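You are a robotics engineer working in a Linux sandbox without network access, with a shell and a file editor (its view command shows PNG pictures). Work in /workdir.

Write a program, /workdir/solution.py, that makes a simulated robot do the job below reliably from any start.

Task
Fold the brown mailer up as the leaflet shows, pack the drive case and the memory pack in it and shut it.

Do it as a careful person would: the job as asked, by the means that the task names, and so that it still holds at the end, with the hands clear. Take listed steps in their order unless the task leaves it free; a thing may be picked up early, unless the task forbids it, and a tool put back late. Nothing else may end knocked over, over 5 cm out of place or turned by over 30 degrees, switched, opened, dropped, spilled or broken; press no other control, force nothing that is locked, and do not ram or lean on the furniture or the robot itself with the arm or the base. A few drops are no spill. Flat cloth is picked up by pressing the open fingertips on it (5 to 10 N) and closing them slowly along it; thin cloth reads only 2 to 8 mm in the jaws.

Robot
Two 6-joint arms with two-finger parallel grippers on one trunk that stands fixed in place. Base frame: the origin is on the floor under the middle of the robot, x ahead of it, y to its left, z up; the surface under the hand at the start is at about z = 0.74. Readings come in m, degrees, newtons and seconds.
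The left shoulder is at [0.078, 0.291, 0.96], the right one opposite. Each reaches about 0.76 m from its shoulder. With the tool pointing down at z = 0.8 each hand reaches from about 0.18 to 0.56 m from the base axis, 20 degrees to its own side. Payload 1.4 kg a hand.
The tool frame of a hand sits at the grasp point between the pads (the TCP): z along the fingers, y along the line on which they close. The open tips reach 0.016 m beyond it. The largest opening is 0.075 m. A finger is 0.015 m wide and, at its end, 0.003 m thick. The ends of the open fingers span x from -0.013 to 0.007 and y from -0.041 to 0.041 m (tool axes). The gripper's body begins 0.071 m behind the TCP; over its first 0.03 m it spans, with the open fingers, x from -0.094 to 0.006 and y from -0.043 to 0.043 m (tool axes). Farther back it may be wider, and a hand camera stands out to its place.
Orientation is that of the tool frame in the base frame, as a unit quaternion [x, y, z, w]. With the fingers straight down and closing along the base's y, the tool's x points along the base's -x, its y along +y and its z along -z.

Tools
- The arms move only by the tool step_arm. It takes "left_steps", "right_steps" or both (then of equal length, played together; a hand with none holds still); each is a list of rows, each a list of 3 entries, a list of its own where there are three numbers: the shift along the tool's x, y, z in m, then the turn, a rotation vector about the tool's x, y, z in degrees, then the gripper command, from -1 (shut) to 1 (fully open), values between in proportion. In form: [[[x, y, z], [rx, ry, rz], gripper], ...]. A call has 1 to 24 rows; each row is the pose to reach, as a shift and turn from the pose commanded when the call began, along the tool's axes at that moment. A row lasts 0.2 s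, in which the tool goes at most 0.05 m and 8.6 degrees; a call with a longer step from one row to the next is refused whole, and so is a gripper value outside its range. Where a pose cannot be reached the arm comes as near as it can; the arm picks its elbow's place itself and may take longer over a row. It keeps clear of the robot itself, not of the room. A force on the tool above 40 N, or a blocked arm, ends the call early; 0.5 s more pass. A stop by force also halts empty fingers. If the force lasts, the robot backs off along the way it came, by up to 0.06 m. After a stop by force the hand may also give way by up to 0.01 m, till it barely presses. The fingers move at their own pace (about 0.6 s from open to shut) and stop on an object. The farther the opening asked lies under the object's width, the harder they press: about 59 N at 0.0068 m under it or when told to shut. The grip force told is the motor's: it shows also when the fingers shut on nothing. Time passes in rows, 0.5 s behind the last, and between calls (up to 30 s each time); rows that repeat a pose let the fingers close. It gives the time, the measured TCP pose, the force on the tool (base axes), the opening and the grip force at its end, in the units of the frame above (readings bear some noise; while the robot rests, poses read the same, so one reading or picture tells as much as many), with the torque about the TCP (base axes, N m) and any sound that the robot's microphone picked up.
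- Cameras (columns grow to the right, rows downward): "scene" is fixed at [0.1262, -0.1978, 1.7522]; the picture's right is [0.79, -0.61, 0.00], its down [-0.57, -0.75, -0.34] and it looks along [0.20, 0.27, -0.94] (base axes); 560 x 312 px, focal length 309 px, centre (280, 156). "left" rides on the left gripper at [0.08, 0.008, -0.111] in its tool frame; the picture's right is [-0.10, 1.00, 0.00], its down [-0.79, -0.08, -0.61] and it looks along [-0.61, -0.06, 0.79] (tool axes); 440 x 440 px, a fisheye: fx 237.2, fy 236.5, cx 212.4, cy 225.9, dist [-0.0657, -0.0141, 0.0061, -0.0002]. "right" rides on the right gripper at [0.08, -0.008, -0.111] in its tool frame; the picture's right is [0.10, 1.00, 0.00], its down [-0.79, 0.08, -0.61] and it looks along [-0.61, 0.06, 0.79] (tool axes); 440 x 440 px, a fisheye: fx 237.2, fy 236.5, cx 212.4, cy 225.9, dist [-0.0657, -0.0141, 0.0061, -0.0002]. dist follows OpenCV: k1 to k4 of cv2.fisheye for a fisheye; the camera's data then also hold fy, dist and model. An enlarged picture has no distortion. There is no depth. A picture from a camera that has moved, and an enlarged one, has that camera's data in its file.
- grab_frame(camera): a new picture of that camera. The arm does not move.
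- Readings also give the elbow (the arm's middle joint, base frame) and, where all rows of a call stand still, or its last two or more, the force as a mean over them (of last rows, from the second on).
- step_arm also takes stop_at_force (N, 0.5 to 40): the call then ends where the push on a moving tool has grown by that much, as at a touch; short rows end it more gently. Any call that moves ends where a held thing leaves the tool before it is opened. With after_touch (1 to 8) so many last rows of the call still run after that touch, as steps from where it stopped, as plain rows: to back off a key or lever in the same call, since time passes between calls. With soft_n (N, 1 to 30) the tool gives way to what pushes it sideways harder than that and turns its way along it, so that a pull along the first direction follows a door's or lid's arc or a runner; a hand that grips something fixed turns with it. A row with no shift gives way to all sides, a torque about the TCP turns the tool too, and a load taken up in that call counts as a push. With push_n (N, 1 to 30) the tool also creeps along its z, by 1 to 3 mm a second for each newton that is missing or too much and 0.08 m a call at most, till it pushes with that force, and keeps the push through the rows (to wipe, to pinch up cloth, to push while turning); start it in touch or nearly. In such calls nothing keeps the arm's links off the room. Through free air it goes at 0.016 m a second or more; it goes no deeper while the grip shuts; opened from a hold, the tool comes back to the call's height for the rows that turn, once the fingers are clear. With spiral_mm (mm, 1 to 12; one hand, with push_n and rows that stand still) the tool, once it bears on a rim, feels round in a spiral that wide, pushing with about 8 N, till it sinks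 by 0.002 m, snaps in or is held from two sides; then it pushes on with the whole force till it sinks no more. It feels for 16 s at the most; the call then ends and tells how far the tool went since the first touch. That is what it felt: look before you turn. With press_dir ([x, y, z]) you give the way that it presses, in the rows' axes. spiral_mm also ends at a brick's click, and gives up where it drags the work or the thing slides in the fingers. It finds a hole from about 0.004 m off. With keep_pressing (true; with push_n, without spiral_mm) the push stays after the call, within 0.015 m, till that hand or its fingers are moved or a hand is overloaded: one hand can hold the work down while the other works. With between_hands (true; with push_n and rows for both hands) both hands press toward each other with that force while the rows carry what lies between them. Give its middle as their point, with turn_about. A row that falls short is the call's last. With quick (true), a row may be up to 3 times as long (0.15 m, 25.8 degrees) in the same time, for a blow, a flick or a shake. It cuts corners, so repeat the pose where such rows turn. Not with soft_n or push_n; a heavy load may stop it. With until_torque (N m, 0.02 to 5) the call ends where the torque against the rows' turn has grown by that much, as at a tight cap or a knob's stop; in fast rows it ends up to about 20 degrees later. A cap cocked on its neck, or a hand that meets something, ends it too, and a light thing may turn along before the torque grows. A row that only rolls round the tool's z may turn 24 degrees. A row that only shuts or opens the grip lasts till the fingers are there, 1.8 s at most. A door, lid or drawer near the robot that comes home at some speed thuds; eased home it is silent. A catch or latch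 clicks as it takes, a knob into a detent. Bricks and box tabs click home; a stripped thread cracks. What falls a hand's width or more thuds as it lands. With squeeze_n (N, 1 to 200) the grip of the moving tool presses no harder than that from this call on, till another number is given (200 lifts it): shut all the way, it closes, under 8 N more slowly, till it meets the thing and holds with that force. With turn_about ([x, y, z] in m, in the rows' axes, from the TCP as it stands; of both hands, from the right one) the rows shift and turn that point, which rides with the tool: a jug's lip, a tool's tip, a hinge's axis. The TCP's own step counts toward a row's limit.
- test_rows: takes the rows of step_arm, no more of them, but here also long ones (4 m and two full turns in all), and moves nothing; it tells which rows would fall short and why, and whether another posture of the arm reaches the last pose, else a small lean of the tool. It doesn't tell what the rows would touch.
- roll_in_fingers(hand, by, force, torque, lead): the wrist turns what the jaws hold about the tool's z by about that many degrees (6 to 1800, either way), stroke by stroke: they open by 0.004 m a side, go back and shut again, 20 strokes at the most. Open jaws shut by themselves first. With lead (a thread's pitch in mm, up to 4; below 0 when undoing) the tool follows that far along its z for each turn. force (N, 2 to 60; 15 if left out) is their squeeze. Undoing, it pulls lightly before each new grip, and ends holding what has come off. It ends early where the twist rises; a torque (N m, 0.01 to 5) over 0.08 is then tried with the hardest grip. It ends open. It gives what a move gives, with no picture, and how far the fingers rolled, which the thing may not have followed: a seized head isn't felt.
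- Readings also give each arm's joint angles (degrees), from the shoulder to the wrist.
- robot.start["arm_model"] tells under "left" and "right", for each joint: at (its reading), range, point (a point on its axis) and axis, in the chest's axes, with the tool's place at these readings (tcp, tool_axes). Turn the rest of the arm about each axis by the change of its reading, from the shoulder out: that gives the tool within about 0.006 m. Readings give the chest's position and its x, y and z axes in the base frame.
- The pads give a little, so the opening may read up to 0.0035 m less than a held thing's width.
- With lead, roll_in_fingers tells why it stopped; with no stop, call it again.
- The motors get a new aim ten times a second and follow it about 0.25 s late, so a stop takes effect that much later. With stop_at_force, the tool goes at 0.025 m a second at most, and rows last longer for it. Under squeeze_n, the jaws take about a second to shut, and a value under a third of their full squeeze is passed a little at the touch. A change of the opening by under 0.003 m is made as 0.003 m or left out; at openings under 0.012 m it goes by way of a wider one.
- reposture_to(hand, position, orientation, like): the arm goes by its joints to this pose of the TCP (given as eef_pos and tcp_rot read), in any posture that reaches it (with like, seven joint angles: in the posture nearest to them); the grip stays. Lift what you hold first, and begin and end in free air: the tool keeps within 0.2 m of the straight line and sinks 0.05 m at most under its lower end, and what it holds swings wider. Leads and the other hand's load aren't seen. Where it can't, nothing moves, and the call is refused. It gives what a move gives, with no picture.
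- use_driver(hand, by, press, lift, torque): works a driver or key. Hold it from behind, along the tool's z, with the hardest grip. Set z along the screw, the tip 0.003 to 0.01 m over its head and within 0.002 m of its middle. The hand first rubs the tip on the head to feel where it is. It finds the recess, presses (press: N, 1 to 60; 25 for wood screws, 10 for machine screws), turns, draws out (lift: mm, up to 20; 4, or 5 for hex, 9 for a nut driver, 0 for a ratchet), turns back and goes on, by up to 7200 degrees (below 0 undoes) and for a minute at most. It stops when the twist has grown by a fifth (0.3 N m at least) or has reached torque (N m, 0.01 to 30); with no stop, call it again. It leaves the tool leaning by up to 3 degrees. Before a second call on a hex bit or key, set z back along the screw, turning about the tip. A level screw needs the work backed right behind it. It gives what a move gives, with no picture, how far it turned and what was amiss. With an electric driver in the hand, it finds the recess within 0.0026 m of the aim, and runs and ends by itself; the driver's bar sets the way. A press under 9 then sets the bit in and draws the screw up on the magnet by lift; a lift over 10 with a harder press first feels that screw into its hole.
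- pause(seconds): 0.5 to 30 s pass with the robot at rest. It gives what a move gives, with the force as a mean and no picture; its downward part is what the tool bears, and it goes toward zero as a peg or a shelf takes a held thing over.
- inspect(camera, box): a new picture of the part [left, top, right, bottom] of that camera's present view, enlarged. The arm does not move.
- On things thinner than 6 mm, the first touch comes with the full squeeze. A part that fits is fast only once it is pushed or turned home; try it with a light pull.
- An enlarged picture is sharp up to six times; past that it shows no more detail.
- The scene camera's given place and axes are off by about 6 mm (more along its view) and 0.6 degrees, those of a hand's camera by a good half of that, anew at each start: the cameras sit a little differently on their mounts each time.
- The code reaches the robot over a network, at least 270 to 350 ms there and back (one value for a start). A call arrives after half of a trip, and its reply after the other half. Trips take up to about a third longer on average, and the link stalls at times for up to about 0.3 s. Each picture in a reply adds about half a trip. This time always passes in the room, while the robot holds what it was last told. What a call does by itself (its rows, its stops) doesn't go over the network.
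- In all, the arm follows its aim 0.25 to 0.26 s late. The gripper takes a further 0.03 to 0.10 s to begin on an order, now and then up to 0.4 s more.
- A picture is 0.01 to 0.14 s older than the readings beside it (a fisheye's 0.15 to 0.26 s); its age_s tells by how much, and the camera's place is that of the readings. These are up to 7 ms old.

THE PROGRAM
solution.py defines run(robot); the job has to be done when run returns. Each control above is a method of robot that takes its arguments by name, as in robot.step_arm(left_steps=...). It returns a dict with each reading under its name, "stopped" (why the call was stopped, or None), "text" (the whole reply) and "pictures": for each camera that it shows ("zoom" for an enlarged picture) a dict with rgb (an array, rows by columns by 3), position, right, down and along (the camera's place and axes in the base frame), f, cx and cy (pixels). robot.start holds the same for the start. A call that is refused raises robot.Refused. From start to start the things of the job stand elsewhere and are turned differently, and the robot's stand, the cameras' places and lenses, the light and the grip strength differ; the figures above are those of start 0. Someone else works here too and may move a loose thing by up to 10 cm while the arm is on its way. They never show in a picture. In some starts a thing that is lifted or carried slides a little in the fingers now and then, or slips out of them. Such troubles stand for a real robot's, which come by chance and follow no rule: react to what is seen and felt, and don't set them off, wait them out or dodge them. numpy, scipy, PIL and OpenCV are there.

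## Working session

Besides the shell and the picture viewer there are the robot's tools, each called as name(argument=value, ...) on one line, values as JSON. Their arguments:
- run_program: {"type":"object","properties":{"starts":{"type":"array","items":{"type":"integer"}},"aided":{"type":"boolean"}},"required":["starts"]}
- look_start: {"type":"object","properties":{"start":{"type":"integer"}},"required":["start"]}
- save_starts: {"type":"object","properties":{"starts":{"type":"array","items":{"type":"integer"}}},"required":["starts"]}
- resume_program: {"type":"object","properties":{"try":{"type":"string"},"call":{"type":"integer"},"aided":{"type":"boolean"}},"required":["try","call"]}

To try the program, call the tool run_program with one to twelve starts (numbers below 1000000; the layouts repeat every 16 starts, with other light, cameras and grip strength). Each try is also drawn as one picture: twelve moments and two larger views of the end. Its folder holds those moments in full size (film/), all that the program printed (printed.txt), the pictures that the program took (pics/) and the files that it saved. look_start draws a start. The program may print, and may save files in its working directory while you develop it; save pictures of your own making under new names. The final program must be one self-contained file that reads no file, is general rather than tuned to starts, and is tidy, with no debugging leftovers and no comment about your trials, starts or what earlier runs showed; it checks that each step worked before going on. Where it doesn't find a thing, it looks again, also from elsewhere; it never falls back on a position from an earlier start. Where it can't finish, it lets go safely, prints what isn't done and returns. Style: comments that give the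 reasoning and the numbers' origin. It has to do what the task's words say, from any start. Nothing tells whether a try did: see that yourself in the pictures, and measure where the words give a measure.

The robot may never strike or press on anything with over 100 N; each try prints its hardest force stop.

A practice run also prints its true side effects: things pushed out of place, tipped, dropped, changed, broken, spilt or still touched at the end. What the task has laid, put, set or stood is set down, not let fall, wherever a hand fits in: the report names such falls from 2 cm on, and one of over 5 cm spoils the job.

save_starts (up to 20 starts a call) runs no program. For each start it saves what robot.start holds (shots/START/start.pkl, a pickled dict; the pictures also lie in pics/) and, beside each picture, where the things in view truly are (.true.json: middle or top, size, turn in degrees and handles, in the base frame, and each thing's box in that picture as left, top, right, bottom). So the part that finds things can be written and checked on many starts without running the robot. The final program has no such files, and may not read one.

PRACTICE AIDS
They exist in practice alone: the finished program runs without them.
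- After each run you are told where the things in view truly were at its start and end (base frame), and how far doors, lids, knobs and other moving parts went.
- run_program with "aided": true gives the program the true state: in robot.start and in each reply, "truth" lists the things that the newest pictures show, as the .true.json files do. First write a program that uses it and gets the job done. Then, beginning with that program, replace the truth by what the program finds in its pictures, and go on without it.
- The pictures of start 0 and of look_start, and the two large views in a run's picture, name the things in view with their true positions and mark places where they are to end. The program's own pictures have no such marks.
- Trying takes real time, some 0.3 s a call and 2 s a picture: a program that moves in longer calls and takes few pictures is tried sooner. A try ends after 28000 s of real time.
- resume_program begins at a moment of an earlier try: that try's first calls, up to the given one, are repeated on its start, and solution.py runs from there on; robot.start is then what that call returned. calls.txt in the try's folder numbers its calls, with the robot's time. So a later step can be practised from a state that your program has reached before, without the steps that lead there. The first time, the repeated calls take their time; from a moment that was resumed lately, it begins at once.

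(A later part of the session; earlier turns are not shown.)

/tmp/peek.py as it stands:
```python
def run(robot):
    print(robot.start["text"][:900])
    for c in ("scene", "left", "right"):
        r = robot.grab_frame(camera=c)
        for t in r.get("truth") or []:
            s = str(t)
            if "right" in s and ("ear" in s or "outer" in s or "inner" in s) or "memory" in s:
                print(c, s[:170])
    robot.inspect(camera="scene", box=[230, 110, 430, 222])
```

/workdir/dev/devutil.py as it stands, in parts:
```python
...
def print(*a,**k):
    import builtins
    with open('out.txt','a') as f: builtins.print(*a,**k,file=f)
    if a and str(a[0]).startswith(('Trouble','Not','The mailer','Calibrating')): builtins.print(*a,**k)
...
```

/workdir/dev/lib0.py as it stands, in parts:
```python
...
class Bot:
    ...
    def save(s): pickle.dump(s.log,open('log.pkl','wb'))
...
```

```bash
cd /workdir && cat runs/123_start621007/calls.txt | sed -n 330,440p | tr '\n' ';' | cut -c1-5000; echo; grep -n "^def \|^class " solution.py | tail -60; cat dev/peek.py; cat dev/peek2.py
```

```text
330 676.5 s step_arm;331 677.6 s step_arm;332 678.8 s step_arm;333 679.9 s step_arm;334 681.1 s step_arm;335 685.6 s step_arm;336 687.5 s step_arm;337 688.8 s step_arm;338 694.5 s step_arm;339 696.2 s step_arm;340 696.5 s inspect;341 697.1 s grab_frame;342 697.6 s grab_frame;343 699.9 s step_arm;344 700.9 s step_arm;345 702.0 s step_arm;346 703.1 s step_arm;347 705.0 s step_arm;348 706.0 s step_arm;349 707.1 s step_arm;350 708.2 s step_arm;351 709.9 s step_arm;352 711.0 s step_arm;353 712.0 s step_arm;354 713.1 s step_arm;355 715.5 s step_arm;356 718.5 s step_arm;357 724.9 s step_arm;358 728.2 s step_arm;359 729.3 s step_arm;360 730.3 s step_arm;361 731.4 s step_arm;362 733.5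 s step_arm;363 738.7 s step_arm;364 739.1 s inspect;365 739.6 s grab_frame;366 740.2 s grab_frame;367 740.9 s grab_frame;368 746.0 s step_arm;369 749.2 s step_arm;370 749.5 s grab_frame;371 752.0 s step_arm;372 753.0 s step_arm;373 754.1 s step_arm;374 755.1 s step_arm;375 756.4 s step_arm;376 761.3 s step_arm;377 763.2 s step_arm;378 764.4 s step_arm;379 770.2 s step_arm;380 771.2 s step_arm;381 771.6 s inspect;382 772.1 s grab_frame;383 772.7 s grab_frame;384 775.0 s step_arm;385 776.0 s step_arm;386 777.1 s step_arm;387 778.1 s step_arm;388 780.0 s step_arm;389 781.2 s step_arm;390 782.2 s step_arm;391 783.3 s step_arm;392 785.0 s step_arm;393 786.0 s step_arm;394 787.3 s step_arm;395 788.6 s step_arm;396 790.4 s step_arm;397 792.3 s step_arm;398 794.6 s step_arm;399 796.2 s step_arm;400 797.9 s step_arm;401 798.3 s inspect;402 798.8 s grab_frame;403 799.4 s grab_frame;404 800.1 s grab_frame;405 805.2 s step_arm;406 806.9 s step_arm;407 812.8 s step_arm;408 813.2 s inspect;409 813.7 s grab_frame;410 814.3 s grab_frame;411 820.3 s step_arm;412 825.8 s step_arm;413 830.6 s pause;414 835.0 s step_arm;415 838.4 s step_arm;416 838.8 s inspect;417 839.3 s grab_frame;418 839.9 s grab_frame;419 842.0 s step_arm;420 845.1 s step_arm;421 846.6 s step_arm;422 848.2 s step_arm;423 849.5 s step_arm;424 851.0 s step_arm;425 853.0 s step_arm;426 854.5 s step_arm;427 856.0 s step_arm;428 857.6 s step_arm;429 858.8 s step_arm;430 865.7 s pause;431 869.4 s step_arm;432 869.8 s inspect;433 870.3 s grab_frame;434 870.9 s grab_frame;435 878.3 s step_arm;436 880.0 s step_arm;437 883.5 s step_arm;438 883.8 s inspect;439 884.4 s grab_frame;440 885.0 s grab_frame;

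116:def grid(*spans, step):
122:def on_table(x, y, yaw):
126:def place_of(F):
130:def wrap(deg, period=360):
134:def along_edges(chains, step):
151:class Arm:
326:def stated_pose(picture):
331:class View:
381:def strongest_step(profile, allowed, offsets, least):
393:def card_edges(view, uv, n, reach):
402:def finger_edges(view, uv, n, reach):
409:def solve_robust(residual, x, steps, pull, scale, rounds=4):
433:def mirrored(half):
437:def make_panels():
466:class Mailer:
501:def sheet_points(outline, step=7.0):
512:def rim_samples(step=4.0):
526:def rim_targets(view, camera, reach):
536:def camera_from_blank(view, camera, reaches=(24, 16, 10, 6, 4, 3, 3)):
550:def finger_outline():
559:def seat_from_fingers(arm, views):
575:def whitener(info, floor):
581:def fit_arms(arms, sights, seats, place, place_spread):
613:def place_flat(views, place, reaches=(14, 8, 4, 3)):
627:class Plan:
674:def rectangle(x0, x1, y0, y1):
678:def find_blank(view):
684:class Table:
719:def largest_blob(mask):
724:class Item:
768:def edge_ring(outline, step=6.0):
780:class Outline:
869:def fit_mailer(box, views, folds, table):
892:def grip_for(opening):
896:def hand(tip, heading, lean=0.0, toward=0.0):
906:def stroke(A, B, speed, turn=6.0):
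913:def step_row(shift, grip):
918:class Rig:
1082:def hand_parts(opening):
1087:def hand_points(T, opening):
1091:def forearm_points(arm, q, first=2):
1098:def hide_arm(view, arm, T):
1112:def gap_to_stand(T):
1119:def free_way(rig, arm, T, things, held=np.empty((0, 3)), wanted=22.0):
1163:def swing(arm, A, q, B, speed=24):
1185:def fly(rig, goals):
1191:def park(rig, *arms):
1195:def look_down(rig, arm):
1201:def spot_blank(rig, doubt):
1213:def sight_blank(view, place, widely):
1221:def calibrate(rig, place):
1261:def confirm(rig, place):
1279:def survey(rig):
1299:class Work:
1443:class Walls(Work):
1708:class Sides(Work):
1952:class Packing(Work):
2187:class Lid(Sides):
2470:class Job(Walls, Packing, Lid):
2511:def run(robot):
def run(robot):
    s = robot.start
    for k in ("left_eef_pos", "left_ft_force", "left_joint angles", "left_opening", "right_eef_pos", "right_ft_force"):
        print(k, s.get(k))
    for c in ("left", "right"):
        robot.grab_frame(camera=c)
import numpy as np
def run(robot):
    s = robot.start
    print([l for l in s["text"].splitlines() if "leant" in l or "right_joint" in l])
    p = robot.grab_frame(camera="scene")["pictures"]["scene"]
    d = np.array([0.58, -0.25, 0.87]) - p["position"]
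    u, v = (p["f"] * d @ p[k] / (d @ p["along"]) + p[c] for k, c in (("right", "cx"), ("down", "cy")))
    robot.inspect(camera="scene", box=[int(max(0, u - 80)), int(max(0, v - 55)), int(min(560, u + 80)), int(min(312, v + 55))])
    for c in ("left", "right"):
        robot.grab_frame(camera=c)
```

View /workdir/runs/123_start621007/film.png

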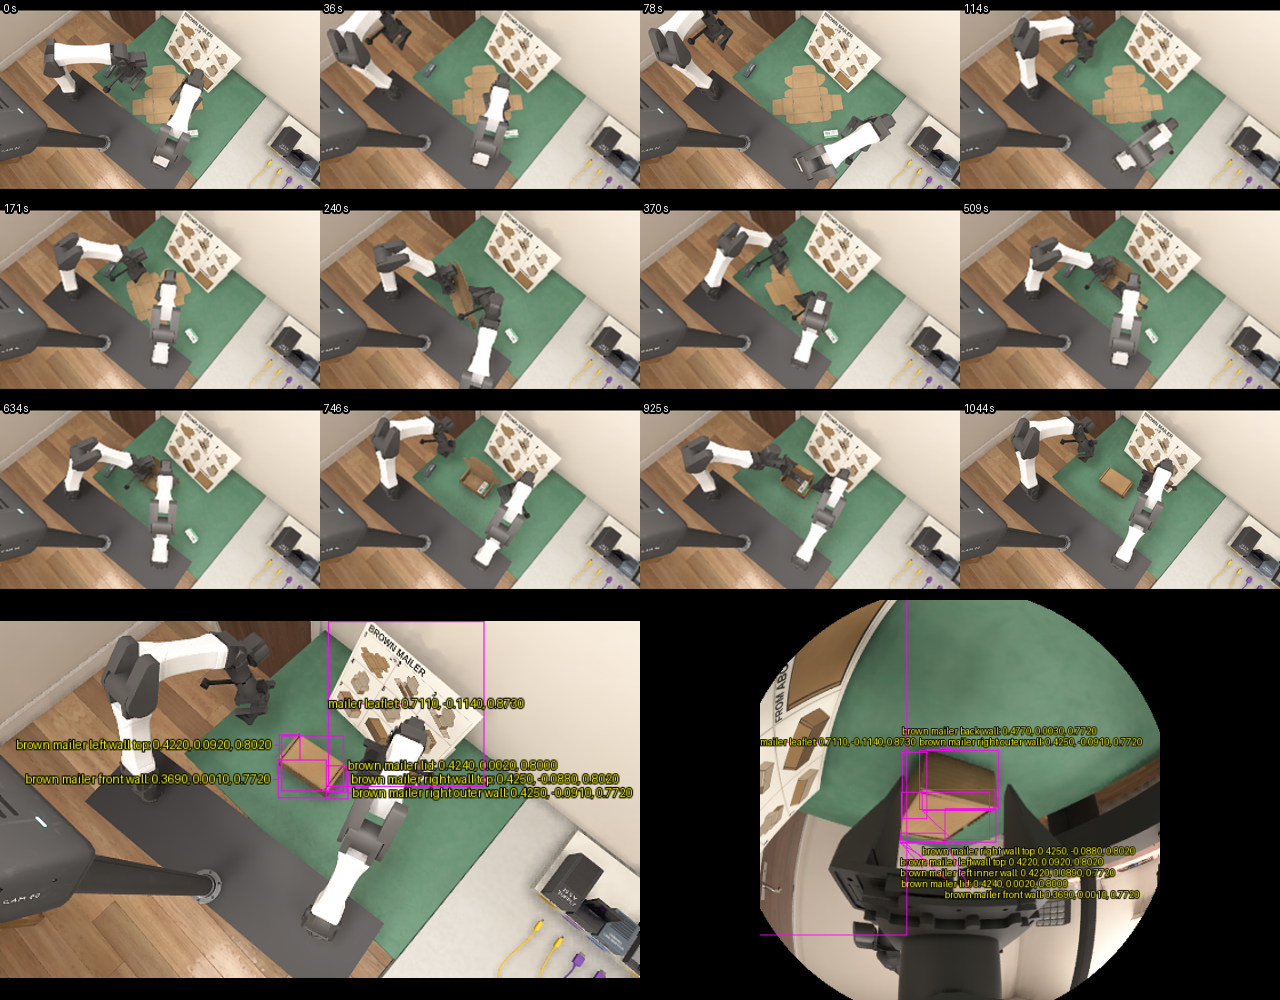

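```bash
cd /workdir && sed -n 2187,2518p solution.py
```

```text
class Lid(Sides):
    """Leaflet, steps 6 and 7.

    The lid has no catch: it stays shut because the flap springs against the front wall. So the
    flap is never folded by more than it takes to get it in, and the wings just to a right angle.
    """
    UPRIGHT = Mailer((0, 0, 0)).panel_poses({"back": 90}, np.eye(4))["lid"]
    HELD = 45       # the folded flap's angle while a hand holds the mailer by it: clear of the wings
    # The way in, with the fingertips astride lid and flap: their angles, the opening, the hand's
    # roll, and the force downward and toward the lid that the two creases then take.
    ROOF = np.array([(16, 52, 64, 0, 0, 0), (19, 68, 64, -4, 1.4, 0), (23, 90, 62, -8, 2.5, 0.8),
                     (25, 108, 58, -10, 3.2, 1.5), (27, 117, 51, -10, 3.5, 1.3), (34, 117, 48.5, 0, 3.2, 0),
                     (45, 117, 47, 13, 3, 0), (56, 117, 47, 20, 3, 0), (66, 115, 48, 26, 2.5, 0)])

    def on_lid(self, T):
        """Carry a pose given for the upright lid along to where the lid leans."""
        return self.box.panel_poses()["lid"] @ inv(self.box.frame @ self.UPRIGHT) @ T

    def pinch_lid(self, side):
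        """Take the upright lid by one wing, with the fingertips reaching past the wing's crease."""
        T = self.on_lid(self.box.hand(side, (54, 66, 108), -90, 77, -90))
        before = shifted(T, self.way(side, (0, 85, 20)))
        self.rig.move({self.arm[side]: self.reach(side, before, grip_for(44)) + stroke(before, T, 15)
                       + [(T, NO_LOAD, SHUT)] * 6})
        self.pinched(side, "the lid")

    def bend(self, arm, at, first, last, force, most, lead=20):
        """Push a panel round its crease; at(angle) gives the pose, the way to push and the grip.

        The arm is as soft as the card, so the command stays just ahead of the angle that the
        hand has truly reached, and the force grows as long as the hand trails.
        """
        reached = aim = first
        for _ in range(int(abs(last - first) / lead) + 12):
            goal = min(last, max(aim, reached + lead))
            self.push(arm, [(T, force * way, grip) for T, way, grip in map(at, steps(aim, goal, 8))])
            aim = goal
            tips, way = [apply(at(a)[0], TIP * Z) for a in (aim, aim - 10)], at(aim - 5)[1]
            lag = (tips[0] - apply(arm.loaded_pose(), TIP * Z)) @ way
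            reached = aim - 10 * lag / ((tips[0] - tips[1]) @ way)
            if (aim == last and reached > last - 4) or (force >= most and (aim == last or aim - reached > lead)):
                break
            force = np.clip(force + min(0.25 * lag, 1.2), 1, most)

    def steer(self, arm, legs, most=3):
        """Go through lists of (pose, force, grip); between them, add the force that was missing."""
        extra = np.zeros(3)
        for leg in legs:
            self.rig.move({arm: [(T, force + extra, grip) for T, force, grip in leg]})
            lag = apply(arm.goal, TIP * Z) - apply(arm.loaded_pose(), TIP * Z)
            extra = np.clip(extra + 0.2 * lag, -most, most)

    def flap_hand(self, side, lid, flap):
        """A hand on the faces of the flap; the right one leans more, so that both fit there."""
        upright = Mailer(self.box.place).panel_poses({"back": 90})["flap"]
        T = self.box.hand(side, (54, 25, 182), -90, 50 - 5 * side, -90)
        return self.box.panel_poses({"lid": lid, "flap": flap})["flap"] @ inv(upright) @ T

    def pinch_flap(self, side, flap, lid=0, opening=50):
        T = self.flap_hand(side, lid, flap)
        before = T @ pose(-70 * Z)
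        self.rig.move({self.arm[side]: self.reach(side, before, grip_for(opening)) + [before] + stroke(before, T, 15)
                       + [(T, NO_LOAD, SHUT)] * 6})
        self.pinched(side, "the flap")

    def square_up(self):
        """The lid takes all the reach that the arms have, so the mailer must stand right on the bench."""
        mm, deg = apart(self.box.frame, on_table(*BENCH))
        if mm > 12 or deg > 3:
            over, T = (self.side_hand(1, 106, z, 32, 0) for z in (88, 34))      # stays above the items
            self.rig.move({self.rig.left: self.reach(1, over, grip_for(32)) + [over] + stroke(over, T, 10)
                           + [(T, NO_LOAD, SHUT)] * 5})
            self.hold(1)
            self.carry(BENCH)
            self.let_go(1, 60)
            self.stand_by(1)
            self.look()

    def fold_flap(self, top=110):
        """One hand holds the lid and the other rolls the flap over.

        The wrist rolls by about 85 degrees at most, so for the rest both hands tip the lid back.
        """
        rig, left, right = self.rig, self.rig.left, self.rig.right
        if self.again:
            self.review("lid", "flap")
        self.square_up()
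        self.go(-1, self.box.hand(-1, (0, 200, 150), -60, 40, -90))
        self.pinch_lid(1)
        self.look({"lid": 0})
        self.hold(1)
        now, upright = min(self.box.fold["flap"], self.HELD), left.goal
        self.pinch_flap(-1, now)

        def roll(angles):
            tips = [self.tipped(55 * X, 0, -np.interp(a, (60, top), (0, 27))) for a in angles]
            rig.move({left: [(T @ upright, -2 * Z) for T in tips],
                      right: [T @ self.flap_hand(-1, 0, a) for T, a in zip(tips, angles)]})

        roll([*steps(now, 60, 7), *steps(60, top, 4)])
        self.dwell(4)
        roll(steps(top, self.HELD, 4))
        self.box.fold["flap"] = self.HELD
        self.pinched(-1, "the flap")
        self.hand_over(-1)

    def hand_over(self, side):
        """This hand, which has the flap, holds the mailer from now on."""
        if self.holder:
            self.let_go(-side, 90)
        self.look({"lid": 0, "flap": self.HELD})
        self.hold(side)
        self.press(side, 7)

    def take_flap(self, side):
        arm = self.arm[side]
        if self.holder is arm:
            return
        if self.holder:
            self.pinch_flap(side, self.HELD)
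        else:       # left to itself, the folded flap rests at 50 to 70 degrees
            self.box.fold["flap"] = 60
            self.review("lid")
            self.pinch_flap(side, 55, self.box.fold["lid"], 72)
            self.rig.move({arm: stroke(arm.goal, self.flap_hand(side, 0, self.HELD), 4, 3)})
        self.hand_over(side)

    def straddle(self, side, ahead, past, opening):
        """An open hand astride a wing; its near pad ends `ahead` of the lid, `past` the wing's crease."""
        return self.on_lid(self.box.hand(side, (54 - ahead, 82 - past, 106), -90, np.interp(past, (-20, 35), (62, 80)),
                                         -90, (0, -opening / 2, TIP)))

    def wing_hand(self, side, deg, final, clear=0.0):
        """Pose, way to push and grip; from 125 degrees on, the hand goes straight in, 1 mm a degree."""
        arc = min(deg, 125)
        (out, ahead), (back, behind) = polar(41, arc), polar(1, arc - 90)
        off = clear + np.interp(deg, (0, 90, 125), (6, 3, 1.4))
        past, ahead = deg - arc - out - off * back, ahead + off * behind
        ahead = np.interp(deg, (125, 150), (ahead, final - 1.4))
        opening = np.interp(deg, (100, 125, 150), (56, 42, final))
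        T = self.straddle(side, ahead, past, opening)
        way = self.straddle(side, ahead - behind * (deg < 125), past + back, opening) - T
        return T, unit(way[:3, 3]), grip_for(opening)

    def squeeze_wing(self, side, final):
        """Fold a wing till it and the lid fit between jaws `final` mm apart, and let it spring back."""
        arm = self.arm[side]
        first, _, grip = self.wing_hand(side, 0, final, 16)
        before = first @ pose(-25 * Z)
        self.rig.move({arm: self.reach(side, before, grip) + stroke(before, first, 15)
                       + [first, self.wing_hand(side, 0, final, 6)[0]]})
        self.bend(arm, lambda a: self.wing_hand(side, a, final), 0, 150, 3, 8)
        self.push(arm, [(arm.goal, NO_LOAD, arm.grip)] * 2)
        self.dwell(6)
        self.push(arm, [(self.straddle(side, *row), NO_LOAD, grip_for(row[2])) for row in (
            (final, 48, final + 2), (40, 48, 46), (52, 48, 60), *((63, past, 75) for past in steps(56, -50, 10)))])

    def fold_wing(self, side):
        """A wing has to rest near 90 degrees: at 86 it catches on the side's ridge, at 95 on the flap."""
        wing = "wing", side
        self.take_flap(-side)
        for final in (27.5, 26.5):
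            self.squeeze_wing(side, final)
            self.look({"lid": 0, "flap": self.HELD, wing: 90})
            if self.box.fold[wing] > 85.5:
                break
        require(self.box.fold[wing] > 70, "a wing did not stay folded")

    def hold_ridge(self, side, force):
        """Press on a side wall's outer edge, which finds its way between the slightly open tips."""
        rig, arm = self.rig, self.arm[side]
        T = self.box.hand(side, (20, 95, 58.5), 0, 45, -90, (0, 4, TIP))
        before = T @ pose(-30 * Z)
        rig.move({arm: self.reach(side, before, grip_for(8)) + stroke(before, T @ pose(-10 * Z), 7)})
        rig.settle(arm)
        rig.move({arm: stroke(arm.goal, T, 4) + [(T, self.way(side, (0, -1.5, -f))) for f in steps(0, force, 3)]})

    def lean_lid(self):
        """Draw the lid forward by the flap, so that it stays leaning, and let go."""
        left = self.rig.left

        def lean(a, force):
            P = self.box.panel_poses({"lid": a})["lid"]
            along = min(7, force / np.tan(max(a, 1) * DEG))     # with this the load is downward only
            return self.flap_hand(1, a, np.interp(a, (20, 38), (46, 35))), force * P[:3, 2] - along * P[:3, 0], SHUT

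        stops = (0, 12, 22, 30, 38, 38)
        self.steer(left, [[lean(a, min(2.4, 0.5 + a / 6)) for a in steps(p, q, 3)] for p, q in zip(stops, stops[1:])])
        self.dwell(6)
        T = lean(22, 0)[0]
        self.rig.move({left: [lean(a, (a - 22) / 8) for a in steps(38, 22, 3)]
                       + [(T, NO_LOAD, grip_for(g)) for g in (12, 24, 36, 36)] + stroke(T, T @ pose(-55 * Z), 15)})

    def raise_lid(self):
        """After a miss the lid rests too low for the flap to swing in: the lower pad lifts it by the flap."""
        rig, left = self.rig, self.rig.left

        def under(lid, force=0.0):
            end = apply(self.box.panel_poses({"lid": lid, "flap": self.HELD}, np.eye(4))["flap"], (274, 30, 0))
            roll = min(lid + self.HELD, 55)     # the wrist goes no farther
            R = rot(-Y, roll)
            return self.box.hand(1, end - 36 * R[:, 2], -90, 45, -90, (0, -25, TIP), roll), self.way(1, force * R[:, 0])

        first, last = under(66)[0], under(34)[0]
        before = shifted(first, self.way(1, (-25, 70, 20)))
        rig.move({left: self.reach(1, before, grip_for(50)) + stroke(before, first, 10)
                  + [under(a, 0.8 * (a < 50)) for a in steps(66, 4, 3)]})
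        self.dwell(5)
        rig.move({left: [under(a) for a in steps(4, 34, 4)] + stroke(last, last @ pose(-55 * Z), 15)})

    def roof_row(self, k, above=0.0):
        """The waypoint at row k of ROOF; the near fingertip is 42 mm down the flap."""
        lid, flap, opening, roll, down, back = (np.interp(k, range(len(self.ROOF)), c) for c in self.ROOF.T)
        at = apply(self.box.panel_poses({"lid": lid, "flap": flap})["flap"], (219.5 + 42, 15, 0))
        R = self.box.hand(1, 0 * Z, -90, 36, -90, roll=roll)[:3, :3]
        return pose(at + above * Z - R @ (0, -opening / 2, TIP), R), self.way(1, (back, 0, -down)), grip_for(opening)

    def tuck_flap(self):
        """Bring the lid down with the flap bent under it, till the flap is well inside the front wall."""
        rig, left = self.rig, self.rig.left
        first = self.roof_row(0, 30)
        rig.move({left: self.reach(1, first[0], first[2]) + [first] + [self.roof_row(0, h) for h in steps(30, 0, 7)]})
        self.steer(left, [[self.roof_row(k) for k in steps(row, row + 1, 0.25)] for row in range(len(self.ROOF) - 1)])
        while left.loaded_pose()[2, 3] > left.goal[2, 3] + 0.5 and left.load[2] > -11:
            rig.move({left: [(left.goal, left.load - 0.8 * Z)]})

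    def lid_hand(self, deg, opening=68, roll=-7):
        """The left hand's far pad on the lid: its pose, the way to push and the grip."""
        lid = self.box.panel_poses({"lid": deg})["lid"]
        R = self.box.hand(1, 0 * Z, -90, 36, -90, roll=roll)[:3, :3]
        return pose(apply(lid, (181.5, 18, 0)) - R @ (0, opening / 2, TIP), R), lid[:3, 2], grip_for(opening)

    def release_flap(self):
        """Take the near finger off the flap while the far one keeps the lid down."""
        rig, left = self.rig, self.rig.left
        rows = [self.lid_hand(70 - roll / 10, 48, roll) for roll in steps(26, 0, 6)]
        rows += [self.lid_hand(71, g, (48 - g) / 3) for g in steps(48, 68, 4)]
        force = -5.2 * Z        # under 4 N the lid rises so far that the flap may come out again
        for i in range(0, len(rows), 2):        # short calls let the soft arm keep up
            rig.move({left: [(T, force, grip) for T, _, grip in rows[i:i + 2]]})
        self.box.fold["lid"] = 71

    def press_lid(self):
        rig, left = self.rig, self.rig.left
        self.bend(left, self.lid_hand, self.box.fold["lid"], 92, -left.load[2], 10, 10)
        rig.move({left: [(left.goal, -8 * Z)]})
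        self.dwell(8)
        rig.move({left: [(left.goal, -3 * Z), left.goal] + stroke(left.goal, shifted(left.goal, 70 * Z), 8)})
        self.box.fold.update(lid=90, flap=90)

    def shut(self):
        box = self.box
        if self.again:
            self.look({"lid": 0.7 * box.fold["lid"], "flap": 70})
            box.fold["flap"] = max(box.fold["flap"], 55)
        if box.fold["lid"] < 14:
            self.take_flap(1)
            self.holder = None
        self.hold_ridge(-1, 18)
        if box.fold["lid"] < 14 or 32 < box.fold["lid"] < 63:
            (self.lean_lid if box.fold["lid"] < 14 else self.raise_lid)()
            box.fold.update(lid=20, flap=54)
        self.review("lid")
        require(box.fold["lid"] > 14, "the lid did not stay leaning")
        if box.fold["lid"] < 63:
            self.tuck_flap()
            self.look({"lid": 69, "flap": 115})
            require(box.fold["lid"] > 62 and box.fold["lid"] + box.fold["flap"] > 167, "the flap did not go in")
            self.release_flap()
        else:       # a free lid springs back to 55 degrees or less, so the flap is in already
            T, _, grip = self.lid_hand(box.fold["lid"])
            self.come_down(1, T, 3, grip)
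        self.press_lid()
        self.rise(-1, 40)
        self.stand_by(1)
        self.go(-1, box.hand(-1, (50, 190, 110), -110, 25, -110), OPEN)     # from here the lid's edge shows
        self.dwell(5)
        self.review("lid", "flap")
        require(box.fold["lid"] > 84, "the lid does not stay shut")


# ------------------------------------------------------------------ the job

class Job(Walls, Packing, Lid):
    def make_room(self):
        self.clear_away(self.drag_frames(self.flat_place()))

    def agenda(self):
        """What is to be done, in the leaflet's order: (words, method, arguments)."""
        return [("making room round the mailer", self.make_room),
                ("creasing the front and back wall", self.crease),
                ("standing the front wall up", self.stand_front),
                ("standing the back wall up", self.stand_back),
                ("folding the left ears in", self.fold_ears, 1),
                ("closing the left side", self.close_side, 1),
                ("folding the right ears in", self.fold_ears, -1),
                ("closing the right side", self.close_side, -1),
                ("pressing the sides home", self.press_home),
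                ("packing the memory pack", self.pack_memory),
                ("packing the drive case", self.pack_drive),
                ("folding the flap", self.fold_flap),
                ("folding the left wing", self.fold_wing, 1),
                ("folding the right wing", self.fold_wing, -1),
                ("shutting the lid", self.shut)]

    def succeeds(self, words, step, *arguments):
        """Run a step. After a failure the hands let go, and it begins anew with a look at how things are."""
        for self.again in range(5):
            try:
                step(*arguments)
                return True
            except (Failed, ValueError) as why:     # the latter from a fit that had nothing to go on
                print(f"Trouble in {words}: {why}.")
                self.back_off()
        return False

    def do(self, agenda):
        for i, step in enumerate(agenda):
            if not self.succeeds(*step):
                print("Not done: " + ", ".join(words for words, *_ in agenda[i:]) + ".")
                return
        print("The mailer is folded, packed and shut.")


def run(robot):
    job = Job(Rig(robot))
    try:
        job.box, job.table = survey(job.rig)
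    except Failed as why:
        print(f"Nothing is done: {why}.")
        return
    job.do(job.agenda())
```

```bash
cd /workdir && sed -n 892,1195p solution.py; sed -n 1299,1442p solution.py
```

```text
def grip_for(opening):
    return opening / 37.5 - 1


def hand(tip, heading, lean=0.0, toward=0.0):
    """Tool pose with the fingertips at `tip`.

    The camera looks toward `heading` (degrees about z); the fingers point down, and by `lean`
    degrees toward the direction `toward`.
    """
    R = rot(rot(Z, toward) @ -Y, lean) @ rot(Z, heading) @ DOWN
    return pose(np.asarray(tip, float) - TIP * R[:, 2], R)


def stroke(A, B, speed, turn=6.0):
    """Poses on the straight way from A to B, `speed` mm or `turn` degrees from row to row."""
    mm, deg = apart(A, B)
    n = max(1, int(np.ceil(max(mm / speed, deg / turn))))
    return [blend(A, B, (i + 1) / n) for i in range(n)]


def step_row(shift, grip):
    """A row of step_arm, from a pose in the frame of the tool as it was last commanded."""
    return [(shift[:3, 3] / 1000).tolist(), (rotvec(shift[:3, :3]) / DEG).tolist(), grip]


class Rig:
    """Both arms, moved by true poses, and the cameras."""

    def __init__(self, robot):
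        self.robot = robot
        self.left, self.right = self.arms = [Arm(n, robot.start) for n in ("left", "right")]
        self.clicks = 0
        self.carrying = None        # side, item and the hand's pose where it took that item
        self.scene = View(robot.start["pictures"]["scene"])
        self.scene_fix = None       # sets that camera's stated pose right, once it has seen the blank
        self.take(robot.start)

    def send(self, commands, **options):
        """Play motor commands, {arm: [(angles, grip), ...]}; the shorter list waits at its end."""
        todo, length = dict(commands), max(map(len, commands.values()))
        done = 0
        while done < length:
            rows, origins, counts = self.rows(todo, done, length)
            try:
                self.take(self.robot.step_arm(**options, **{
                    arm.name + "_steps": [step_row(inv(origins[arm]) @ T, grip) for T, _, grip in part]
                    for arm, part in rows.items()}))
            except self.robot.Refused as refusal:
                self.halted()
                raise Failed(refusal) from refusal
            for arm, part in rows.items():
                arm.sent = arm.ideal_angles(*part[-1][:2])[0]
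            why = self.reply["stopped"] or ""
            if not why and "out of reach" not in self.reply["text"]:
                done = counts[-1]
                continue
            why = why or re.search(".*out of reach.*", self.reply["text"])[0]
            for arm in self.arms:       # a stop makes the measured poses the commanded ones
                todo.setdefault(arm, [(arm.sent, arm.grip)])
                arm.sent = arm.q.copy()
            if "left the tool" not in why or self.carrying:
                self.halted()
                raise Failed(why)
            # Card that only brushed both open fingers counts as a held thing: just go on.
            done = ([done] + counts)[int(re.search(r"row (\d+)", why)[1]) - 1]

    def halted(self):
        for arm in self.arms:
            arm.sent, arm.aim, arm.goal = arm.q.copy(), arm.q.copy(), arm.true_pose()
            arm.load, arm.adrift = NO_LOAD, True

    def pause(self, seconds):
        self.take(self.robot.pause(seconds=seconds))
        if self.reply["stopped"]:
            self.halted()

    @staticmethod
    def rows(commands, first, length):
        """Up to 24 rows within the limits of 50 mm and 8.6 degrees, from command `first` on.

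        Also returns the poses they begin from and, for each row, how many commands it completes.
        """
        origins = {arm: arm.chain(arm.sent)[0] for arm in commands}
        rows, counts, last = {arm: [] for arm in commands}, [], dict(origins)
        for i in range(first, min(length, first + 24)):
            now = {arm: c[min(i, len(c) - 1)] for arm, c in commands.items()}
            ends = {arm: arm.chain(q)[0] for arm, (q, _) in now.items()}
            n = max(len(stroke(last[arm], ends[arm], 48, 8.3)) for arm in now)
            for arm, (q, grip) in now.items():
                rows[arm] += [(blend(last[arm], ends[arm], (k + 1) / n), q, float(grip)) for k in range(n)]
            counts, last = counts + [i] * (n - 1) + [i + 1], ends
        return {arm: part[:24] for arm, part in rows.items()}, origins, counts[:24]

    def take(self, reply):
        self.reply = reply
        heard = re.search(r"heard: .*", reply["text"])
        if heard:
            self.clicks += heard[0].count("click")
        for arm in self.arms:
            arm.read(reply)

    def move(self, paths, **options):
        """Take each arm through its waypoints: poses, or (pose, load) or (pose, load, grip)."""
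        commands, before = {}, {arm: dict(vars(arm)) for arm in paths}
        for arm, path in paths.items():
            commands[arm] = []
            for point in path:
                T, load, arm.grip = (*point, arm.grip)[:3] if isinstance(point, tuple) \
                    else (point, NO_LOAD, arm.grip)
                q, miss = arm.command_for(T, load)
                if miss > 5:
                    for other, state in before.items():
                        vars(other).update(state)
                    raise Failed(f"the {arm.name} hand does not reach {T[:3, 3].round()}")
                commands[arm].append((np.clip(q, arm.low, arm.high), arm.grip))
        self.send(commands, **options)

    def settle(self, arm):
        """In free air: nudge the joints that stuck short of their aim."""
        for _ in range(3):
            off = np.linalg.norm(arm.tip_error())
            arm.adrift |= off > 12
            require(off < 12, f"something is in the {arm.name} hand's way")     # friction explains 7 mm
            if off < 0.8:
                return
            short = arm.aim - arm.q
            way = np.where(np.abs(short) > 0.05 * DEG, np.sign(short), 0)
            q = np.where(way == 0, arm.sent, np.where(
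                way == arm.way, arm.sent + short, arm.aim + 0.8 * arm.FRICTION * way))
            arm.way = np.where(way == 0, arm.way, way)
            arm.aim = arm.angles_for(arm.goal, arm.aim)[0]
            self.send({arm: [(q, arm.grip)]})

    def find_command(self, arm):
        """In free air: rows count from the commanded pose, which no reading gives.

        It lies midway between where the joints come to rest from one side and from the other.
        """
        centre, rests = arm.sent, []
        for way in (-1, 1):
            arm.way = way * np.array([1, 1, -1, 1, 1, 1])
            self.send({arm: [(q, arm.grip) for q in (centre - k * DEG * arm.way for k in (2.5, 2.5, 1.5, 0.7, 0))]})
            rests.append(arm.q)
        arm.sent, arm.aim, arm.goal, arm.adrift = np.mean(rests, 0), arm.q.copy(), arm.true_pose(), False

    def look(self, arm):
        """A picture from a hand's camera, with the calibrated pose of that camera."""
        reply = self.robot.grab_frame(camera=arm.name)
        view = View(reply["pictures"][arm.name])
        view.arm, view.q = arm, arm.ideal_angles(view.camera @ inv(arm.mount), arm.q)[0]
        view.way = np.tanh((arm.sent - view.q) / 0.002)
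        T = arm.loaded_pose() if arm.load.any() else arm.true_pose(view.q, view.way)
        view.camera = T @ arm.camera_seat()
        for each in self.arms:
            hide_arm(view, each, T if each is arm else each.true_pose())
        return view

    def overview(self, P=None):
        """A picture from the scene camera, enlarged to what surrounds the points P."""
        if P is None:
            reply = self.robot.grab_frame(camera="scene")
        else:
            uv, size = self.scene.project(P), self.scene.light.shape[::-1]
            low, high = np.clip(uv.min(0) - 22, 0, np.subtract(size, 60)), np.clip(uv.max(0) + 22, 60, size)
            reply = self.robot.inspect(camera="scene", box=[int(c) for c in (*low, *high)])
        view = View(reply["pictures"]["scene" if P is None else "zoom"])
        if self.scene_fix is not None:
            view.camera = self.scene_fix @ view.camera
        for arm in self.arms:
            hide_arm(view, arm, arm.true_pose())
        return view


# ------------------------------------------------------------------ free air

# The hand's shape in the tool frame, from its stated sizes and its own camera's pictures.
# A finger is a blade: straight on the camera's side, sloping to the motor on the other.
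FINGER = np.array([(x, y, z) for z in (16, 8, 0, -10, -20, -30, -40, -50, -60, -70)
                   for x, in grid((np.interp(z, (-50, -28, 16), (-94, -48, -5)), 6.5), step=14)
                   for y in (0, np.interp(z, (-62, -45, -16, 16), (30, 21, 8.7, 2.4)))])
HOUSING = [grid((-94, 6), (-48, 48), (-105, -71), step=20),         # the fingers' runners
           grid((-78, -10), (-34, 34), (-160, -105), step=24),      # the motor
           grid((-10, 70), (-8, 8), (-135, -118), step=20),         # the camera's stalk
           grid((70, 100), (-24, 24), (-138, -102), step=18)]       # the camera
# Spheres (middle, radius) that the robot keeps clear of its own stand, as test_rows tells.
GUARDED = np.array([(86, 7, -121, 33), (30, 0, -128, 30), (-34, 0, -60, 85), (-35, 0, -155, 57),
                    (0, -32, 0, 35), (0, 32, 0, 35)], float)


def hand_parts(opening):
    finger = FINGER + opening / 2 * Y
    return [finger, finger * (1, -1, 1), *HOUSING]


def hand_points(T, opening):
    return apply(T, np.concatenate(hand_parts(opening)))


def forearm_points(arm, q, first=2):
    """Points along the middle of the forearm and the wrist, which are 38 mm thick about it."""
    T, joints, _ = arm.chain(q + arm.bend(q, arm.way, arm.error))
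    line = apply(arm.foot(arm.error), [*joints[first:5], apply(T, (-44, 0, -150))])
    return along_edges([line], 25)[0]


def hide_arm(view, arm, T):
    """Mark the part of the picture that the arm, with its hand at T, covers."""
    mask, eye = np.zeros(view.open.shape, np.uint8), view.camera[:3, 3]
    for part in hand_parts(arm.opening):
        P = apply(T, part)
        if np.linalg.norm(P - eye, axis=1).min() > 30 and ((P - eye) @ view.camera[:3, 2]).min() > 0:
            cv2.fillConvexPoly(mask, cv2.convexHull(np.int32(view.project(P))), 1)
    P = forearm_points(arm, arm.q, 1)
    for uv, away in zip(view.project(P), P - eye):
        if away @ view.camera[:3, 2] > 50:
            cv2.circle(mask, tuple(map(int, uv)), int(view.lens["f"] * 50 / np.linalg.norm(away)), 1, -1)
    view.open &= cv2.dilate(mask, np.ones((9, 9))) == 0


def gap_to_stand(T):
    P = apply(T, GUARDED[:, :3])
    a, b = P[:, 0] - 146, np.abs(P[:, 2] - 824) - 26
    inside = np.minimum(np.maximum(a, b), 0)
    return (np.hypot(np.maximum(a, 0), np.maximum(b, 0)) + inside - GUARDED[:, 3]).min()


def free_way(rig, arm, T, things, held=np.empty((0, 3)), wanted=22.0):
    """Poses that take the arm to T, `wanted` mm clear of the points `things` and of the robot.

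    Near an end that is itself closer, the way only must not get any closer than that.
    """
    other = rig.arms[arm is rig.left]
    opening = max(arm.opening, 37.5 * (arm.grip + 1))
    solids = ((cKDTree(things), 0), (cKDTree(hand_points(other.goal, other.opening)), 12),
              (cKDTree(forearm_points(other, other.aim)), 45))

    def gaps(P, q):
        hand, links = np.r_[hand_points(P, opening), apply(P, held)], forearm_points(arm, q)
        near = [min(tree.query(hand, distance_upper_bound=110)[0].min(),
                    tree.query(links, distance_upper_bound=150)[0].min() - 38) - radius
                for tree, radius in solids]
        return np.array([*near, gap_to_stand(P), hand[:, 2].min() - TABLE])

    ends = gaps(arm.goal, arm.aim), gaps(T, arm.angles_for(T, arm.aim)[0])
    needed, best = np.minimum(*ends) - 4, (-np.inf, None)
    detours = [np.array([back, out * arm.side, up]) for up in (0, 45, 90, 150, 220)
               for out in (0, 70, 150) for back in (0, -70)]
    for detour in sorted(detours, key=np.linalg.norm):
        level = max(arm.goal[2, 3], T[2, 3])
        stops = [shifted(P, detour + (level - P[2, 3]) * Z) for P in (arm.goal, T)]
        stops = [T] if not detour.any() else stops + [T]
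        way, start, q = [], arm.goal, arm.aim
        for stop in stops:
            leg, q = swing(arm, start, q, stop)
            way, start = way + leg, stop
        worst = -np.inf if any(miss > 4.5 for *_, miss in way) else np.inf
        tips = np.array([P[:3, 3] for P, *_ in way])
        from_ends = np.linalg.norm(tips[:, None] - [arm.goal[:3, 3], T[:3, 3]], axis=2).min(1)
        for (P, q, _), mm in zip(way, from_ends):
            if worst < best[0]:
                break
            worst = min(worst, (gaps(P, q) - np.minimum(needed + 0.1 * mm, wanted)).min())
        if best[1] is None or worst > best[0] + 1.5 or worst >= 0:
            best = worst, way
        if worst >= 0:
            break
    require(best[0] > -8, f"the {arm.name} hand has no free way")
    return [P for P, *_ in best[1]]


def swing(arm, A, q, B, speed=24):
    """The way from pose A, at angles q, to pose B: the tips go straight, the joints turn evenly.

    Returns (pose, angles, miss) for each row, and the angles at B.
    """
    goal = arm.angles_for(B, q)[0]
    ends = [apply(P, TIP * Z) for P in (A, B)]

    def at(f):
        R = B[:3, :3] if f == 1 else arm.true_pose(q + (goal - q) * f)[:3, :3]
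        return pose(ends[0] + (ends[1] - ends[0]) * f - TIP * R[:, 2], R)

    coarse = [at(f) for f in np.linspace(0, 1, 5)]
    n = 4 * max(max(mm / speed, deg / 7.5) for mm, deg in map(apart, coarse, coarse[1:]))
    rows = []
    for f in steps(0, 1, 1 / max(n, 1)):
        rows.append((at(f), *arm.angles_for(at(f), q + (goal - q) * f)))
    return rows, goal


# ------------------------------------------------------------------ calibration

def fly(rig, goals):
    """Take arms straight to poses that lie well above everything on the table."""
    rig.move({arm: [row[0] for row in swing(arm, arm.goal, arm.aim, T, 35)[0]] + [T]
              for arm, T in goals.items()})


def park(rig, *arms):
    fly(rig, {arm: hand((280, 430 * arm.side, 960), 0) for arm in arms})


def look_down(rig, arm):
class Work:
    """The robot at the mailer. Figures are for the left side (1) and mirrored for the right (-1)."""

    def __init__(self, rig):
        self.rig, self.arm = rig, {1: rig.left, -1: rig.right}
        self.box = self.table = None
        self.items = [Item("memory pack", (84, 44, 17), white=True, squeeze=16, turn=0, lean=30, roll=0),
                      Item("drive case", (104, 38, 16), white=False, squeeze=20, turn=90, lean=8, roll=14)]
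        self.holder = self.in_hand = None       # the arm that holds the mailer, and the mailer in its frame
        self.ears_in = set()
        self.again = 0                          # how often the present step has failed

    def way(self, side, v):
        """A direction given in the mailer's frame, in the base frame."""
        return self.box.frame[:3, :3] @ np.multiply(v, (1, side, 1))

    def things(self, but=None):
        """Points on all that the hands must keep off."""
        return np.concatenate([self.box.points(), self.table.points] + [
            item.points() for item in self.items if item.place is not None and item is not but])

    def reach(self, side, T, grip=None):
        """The way to T through free air."""
        arm = self.arm[side]
        arm.grip = arm.grip if grip is None else grip
        return free_way(self.rig, arm, T, self.things())

    def go(self, side, T, grip=None):
        """Take an empty hand to T; that also lifts any limit on its squeeze."""
        self.rig.move({self.arm[side]: self.reach(side, T, grip) + [T]}, squeeze_n=200)

    def stand_by(self, side):
        """Go beside the mailer, out of the other hand's way and with the camera on the work."""
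        self.go(side, Mailer(BENCH).hand(side, (0, 230, 110), -60, 20, -90))
        if self.arm[side].adrift:
            self.rig.find_command(self.arm[side])

    def rise(self, side, by):
        arm = self.arm[side]
        self.rig.move({arm: [(arm.goal, arm.load / 2), arm.goal] + stroke(arm.goal, shifted(arm.goal, by * Z), 20)})

    def back_off(self):
        """Let go of everything and stand by. A hand that is held up tries the next way out."""
        self.rig.carrying = self.holder = None
        for side, arm in self.arm.items():
            T, grip = arm.goal, grip_for(min(arm.opening + 16, 75))
            with suppress(Failed):
                self.rig.move({arm: [(T, arm.load / 2), T] + [(T, NO_LOAD, grip)] * 3})
            for out in (-50 * T[:3, 2], 50 * Z):
                with suppress(Failed):
                    self.rig.move({arm: stroke(arm.goal, shifted(arm.goal, out), 12)})
                    break
        for side in self.arm:
            with suppress(Failed):
                self.stand_by(side)

    def come_down(self, side, T, force, grip):
        """Bring the fingertips down to T from above and press there."""
        over = shifted(T, 30 * Z)
        self.rig.move({self.arm[side]: self.reach(side, over, grip) + [over] + stroke(over, T, 7)
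                       + [(T, -f * Z) for f in steps(0, force, 6)]})

    def hold_floor(self, side, spot, heading, lean, toward, force):
        """Hold flat card down. Each millimetre of error in height adds a newton, so the reading has the last word."""
        self.come_down(side, self.box.hand(side, (*spot, THICK), heading, lean, toward), force, SHUT)
        excess = self.arm[side].force[2] - force
        if abs(excess) > 2.5:
            self.press(side, force - np.clip(excess, -5, 12))

    def press(self, side, force):
        arm = self.arm[side]
        self.rig.move({arm: [(arm.goal, (arm.load[2] - force) / 2 * Z), (arm.goal, -force * Z)]})

    def dwell(self, seconds):
        """Hold still: a crease takes its set, 0.6 of the angle held, within a few seconds."""
        self.rig.pause(seconds)

    def look(self, expected=None):
        """Measure where the mailer is, and the folds named in `expected`, which gives their likely angles."""
        rig, box = self.rig, self.box
        self.track()
        box.fold.update(expected or {})
        views = [] if rig.scene_fix is None else [rig.overview(box.points())]
        fit_mailer(box, views + [rig.look(arm) for arm in rig.arms], list(expected or {}), self.table)
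        if self.holder:
            self.in_hand = inv(self.holder.loaded_pose()) @ box.frame

    def review(self, *names):
        """Measure folds that should be as they last were."""
        self.look({name: self.box.fold[name] for name in names})

    def pinched(self, side, what):
        """Check that the shut hand has one thickness of card in it."""
        require(0.8 < self.arm[side].opening < 5, f"the fingers missed {what}")

    def hold(self, side):
        """From now on the mailer goes with this hand, which is shut on it."""
        arm = self.arm[side]
        arm.goal = arm.loaded_pose()
        self.holder, self.in_hand = arm, inv(arm.goal) @ self.box.frame

    def track(self):
        """Take the mailer's place from the hand that holds it."""
        if self.holder:
            T = self.holder.loaded_pose()
            yaw, grip = place_of(T @ self.in_hand)[2], inv(self.in_hand)[:3, 3]
            self.box.place = np.r_[(T[:3, 3] - rot(Z, yaw) @ grip)[:2], yaw]

    def carry(self, place):
        """Slide the held mailer to `place`."""
        self.rig.move({self.holder: [F @ inv(self.in_hand)
                                     for F in stroke(self.box.frame, on_table(*place), 10, 3)]})
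        self.track()

    def let_go(self, side, by):
        """Take the load off, or the hand would jump; then open and draw back along the fingers."""
        arm = self.arm[side]
        self.rig.move({arm: [(arm.goal, arm.load / 2), arm.goal] + [(arm.goal, NO_LOAD, grip_for(24))] * 3
                       + stroke(arm.goal, arm.goal @ pose(-by * Z), 15)})
        if self.holder is arm:
            self.holder = None

    def tipped(self, corner, sideways, forward):
        """The motion that tips the lying mailer up about a corner: left side and lid go up."""
        M, R = self.box.frame, rot(-Y, forward) @ rot(X, sideways)
        return M @ pose(corner - R @ corner, R) @ inv(M)

    def against(self, T, force):
        """The holding hand's waypoint that takes up a force of the other hand's tips at T."""
        arm, level = self.holder, force * (1, 1, 0)
        lever = (apply(T, TIP * Z) - apply(arm.goal, TIP * Z)) / 1000
        return arm.goal, np.r_[arm.load[2] * Z - 0.7 * level, -0.7 * cross(lever, level) * Z]

    def push(self, arm, path):
        """Move through (pose, force, grip) waypoints while the holding hand braces."""
        paths = {arm: path}
        if self.holder:
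            paths[self.holder] = [self.against(T, force) for T, force, _ in path]
        self.rig.move(paths)
        self.track()


# ------------------------------------------------------------------ front and back wall
```

```bash
cd /workdir && cat > dev/peek3.py <<'EOF'
import numpy as np
def run(robot):
    s = robot.start
    print("\n".join(l[:400] for l in s["text"].splitlines()[:40]))
    p = robot.grab_frame(camera="scene")["pictures"]["scene"]
    d = np.array([0.42, 0.0, 0.83]) - p["position"]
    u, v = (p["f"] * d @ p[k] / (d @ p["along"]) + p[c] for k, c in (("right", "cx"), ("down", "cy")))
    robot.inspect(camera="scene", box=[int(max(0, u - 70)), int(max(0, v - 55)), int(min(560, u + 70)), int(min(312, v + 55))])
    for c in ("left", "right"):
        robot.grab_frame(camera=c)
EOF
cp dev/peek3.py solution.py; ls runs/123_start621007/pics | grep png | tail -18; python3 - <<'EOF'
from PIL import Image
import glob
d='/workdir/runs/123_start621007/pics/'
names=[['521_zoom','522_left','523_right'],['533_zoom','534_left','535_right'],['549_zoom','550_left','551_right']]
W=Image.new('RGB',(1500,1500))
for r,row in enumerate(names):
    for c,n in enumerate(row):
        im=Image.open(d+n+'.png').convert('RGB'); im.thumbnail((500,500)) if max(im.size)>500 else None
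        im=im.resize((500,int(500*im.size[1]/im.size[0])))
        W.paste(im,(c*500,r*500))
W.save('/tmp/a.png')
EOF
```

```text
505_zoom.png
506_left.png
507_right.png
521_zoom.png
522_left.png
523_right.png
533_zoom.png
534_left.png
535_right.png
549_zoom.png
550_left.png
551_right.png
555_zoom.png
556_left.png
557_right.png
569_zoom.png
570_left.png
571_right.png
```

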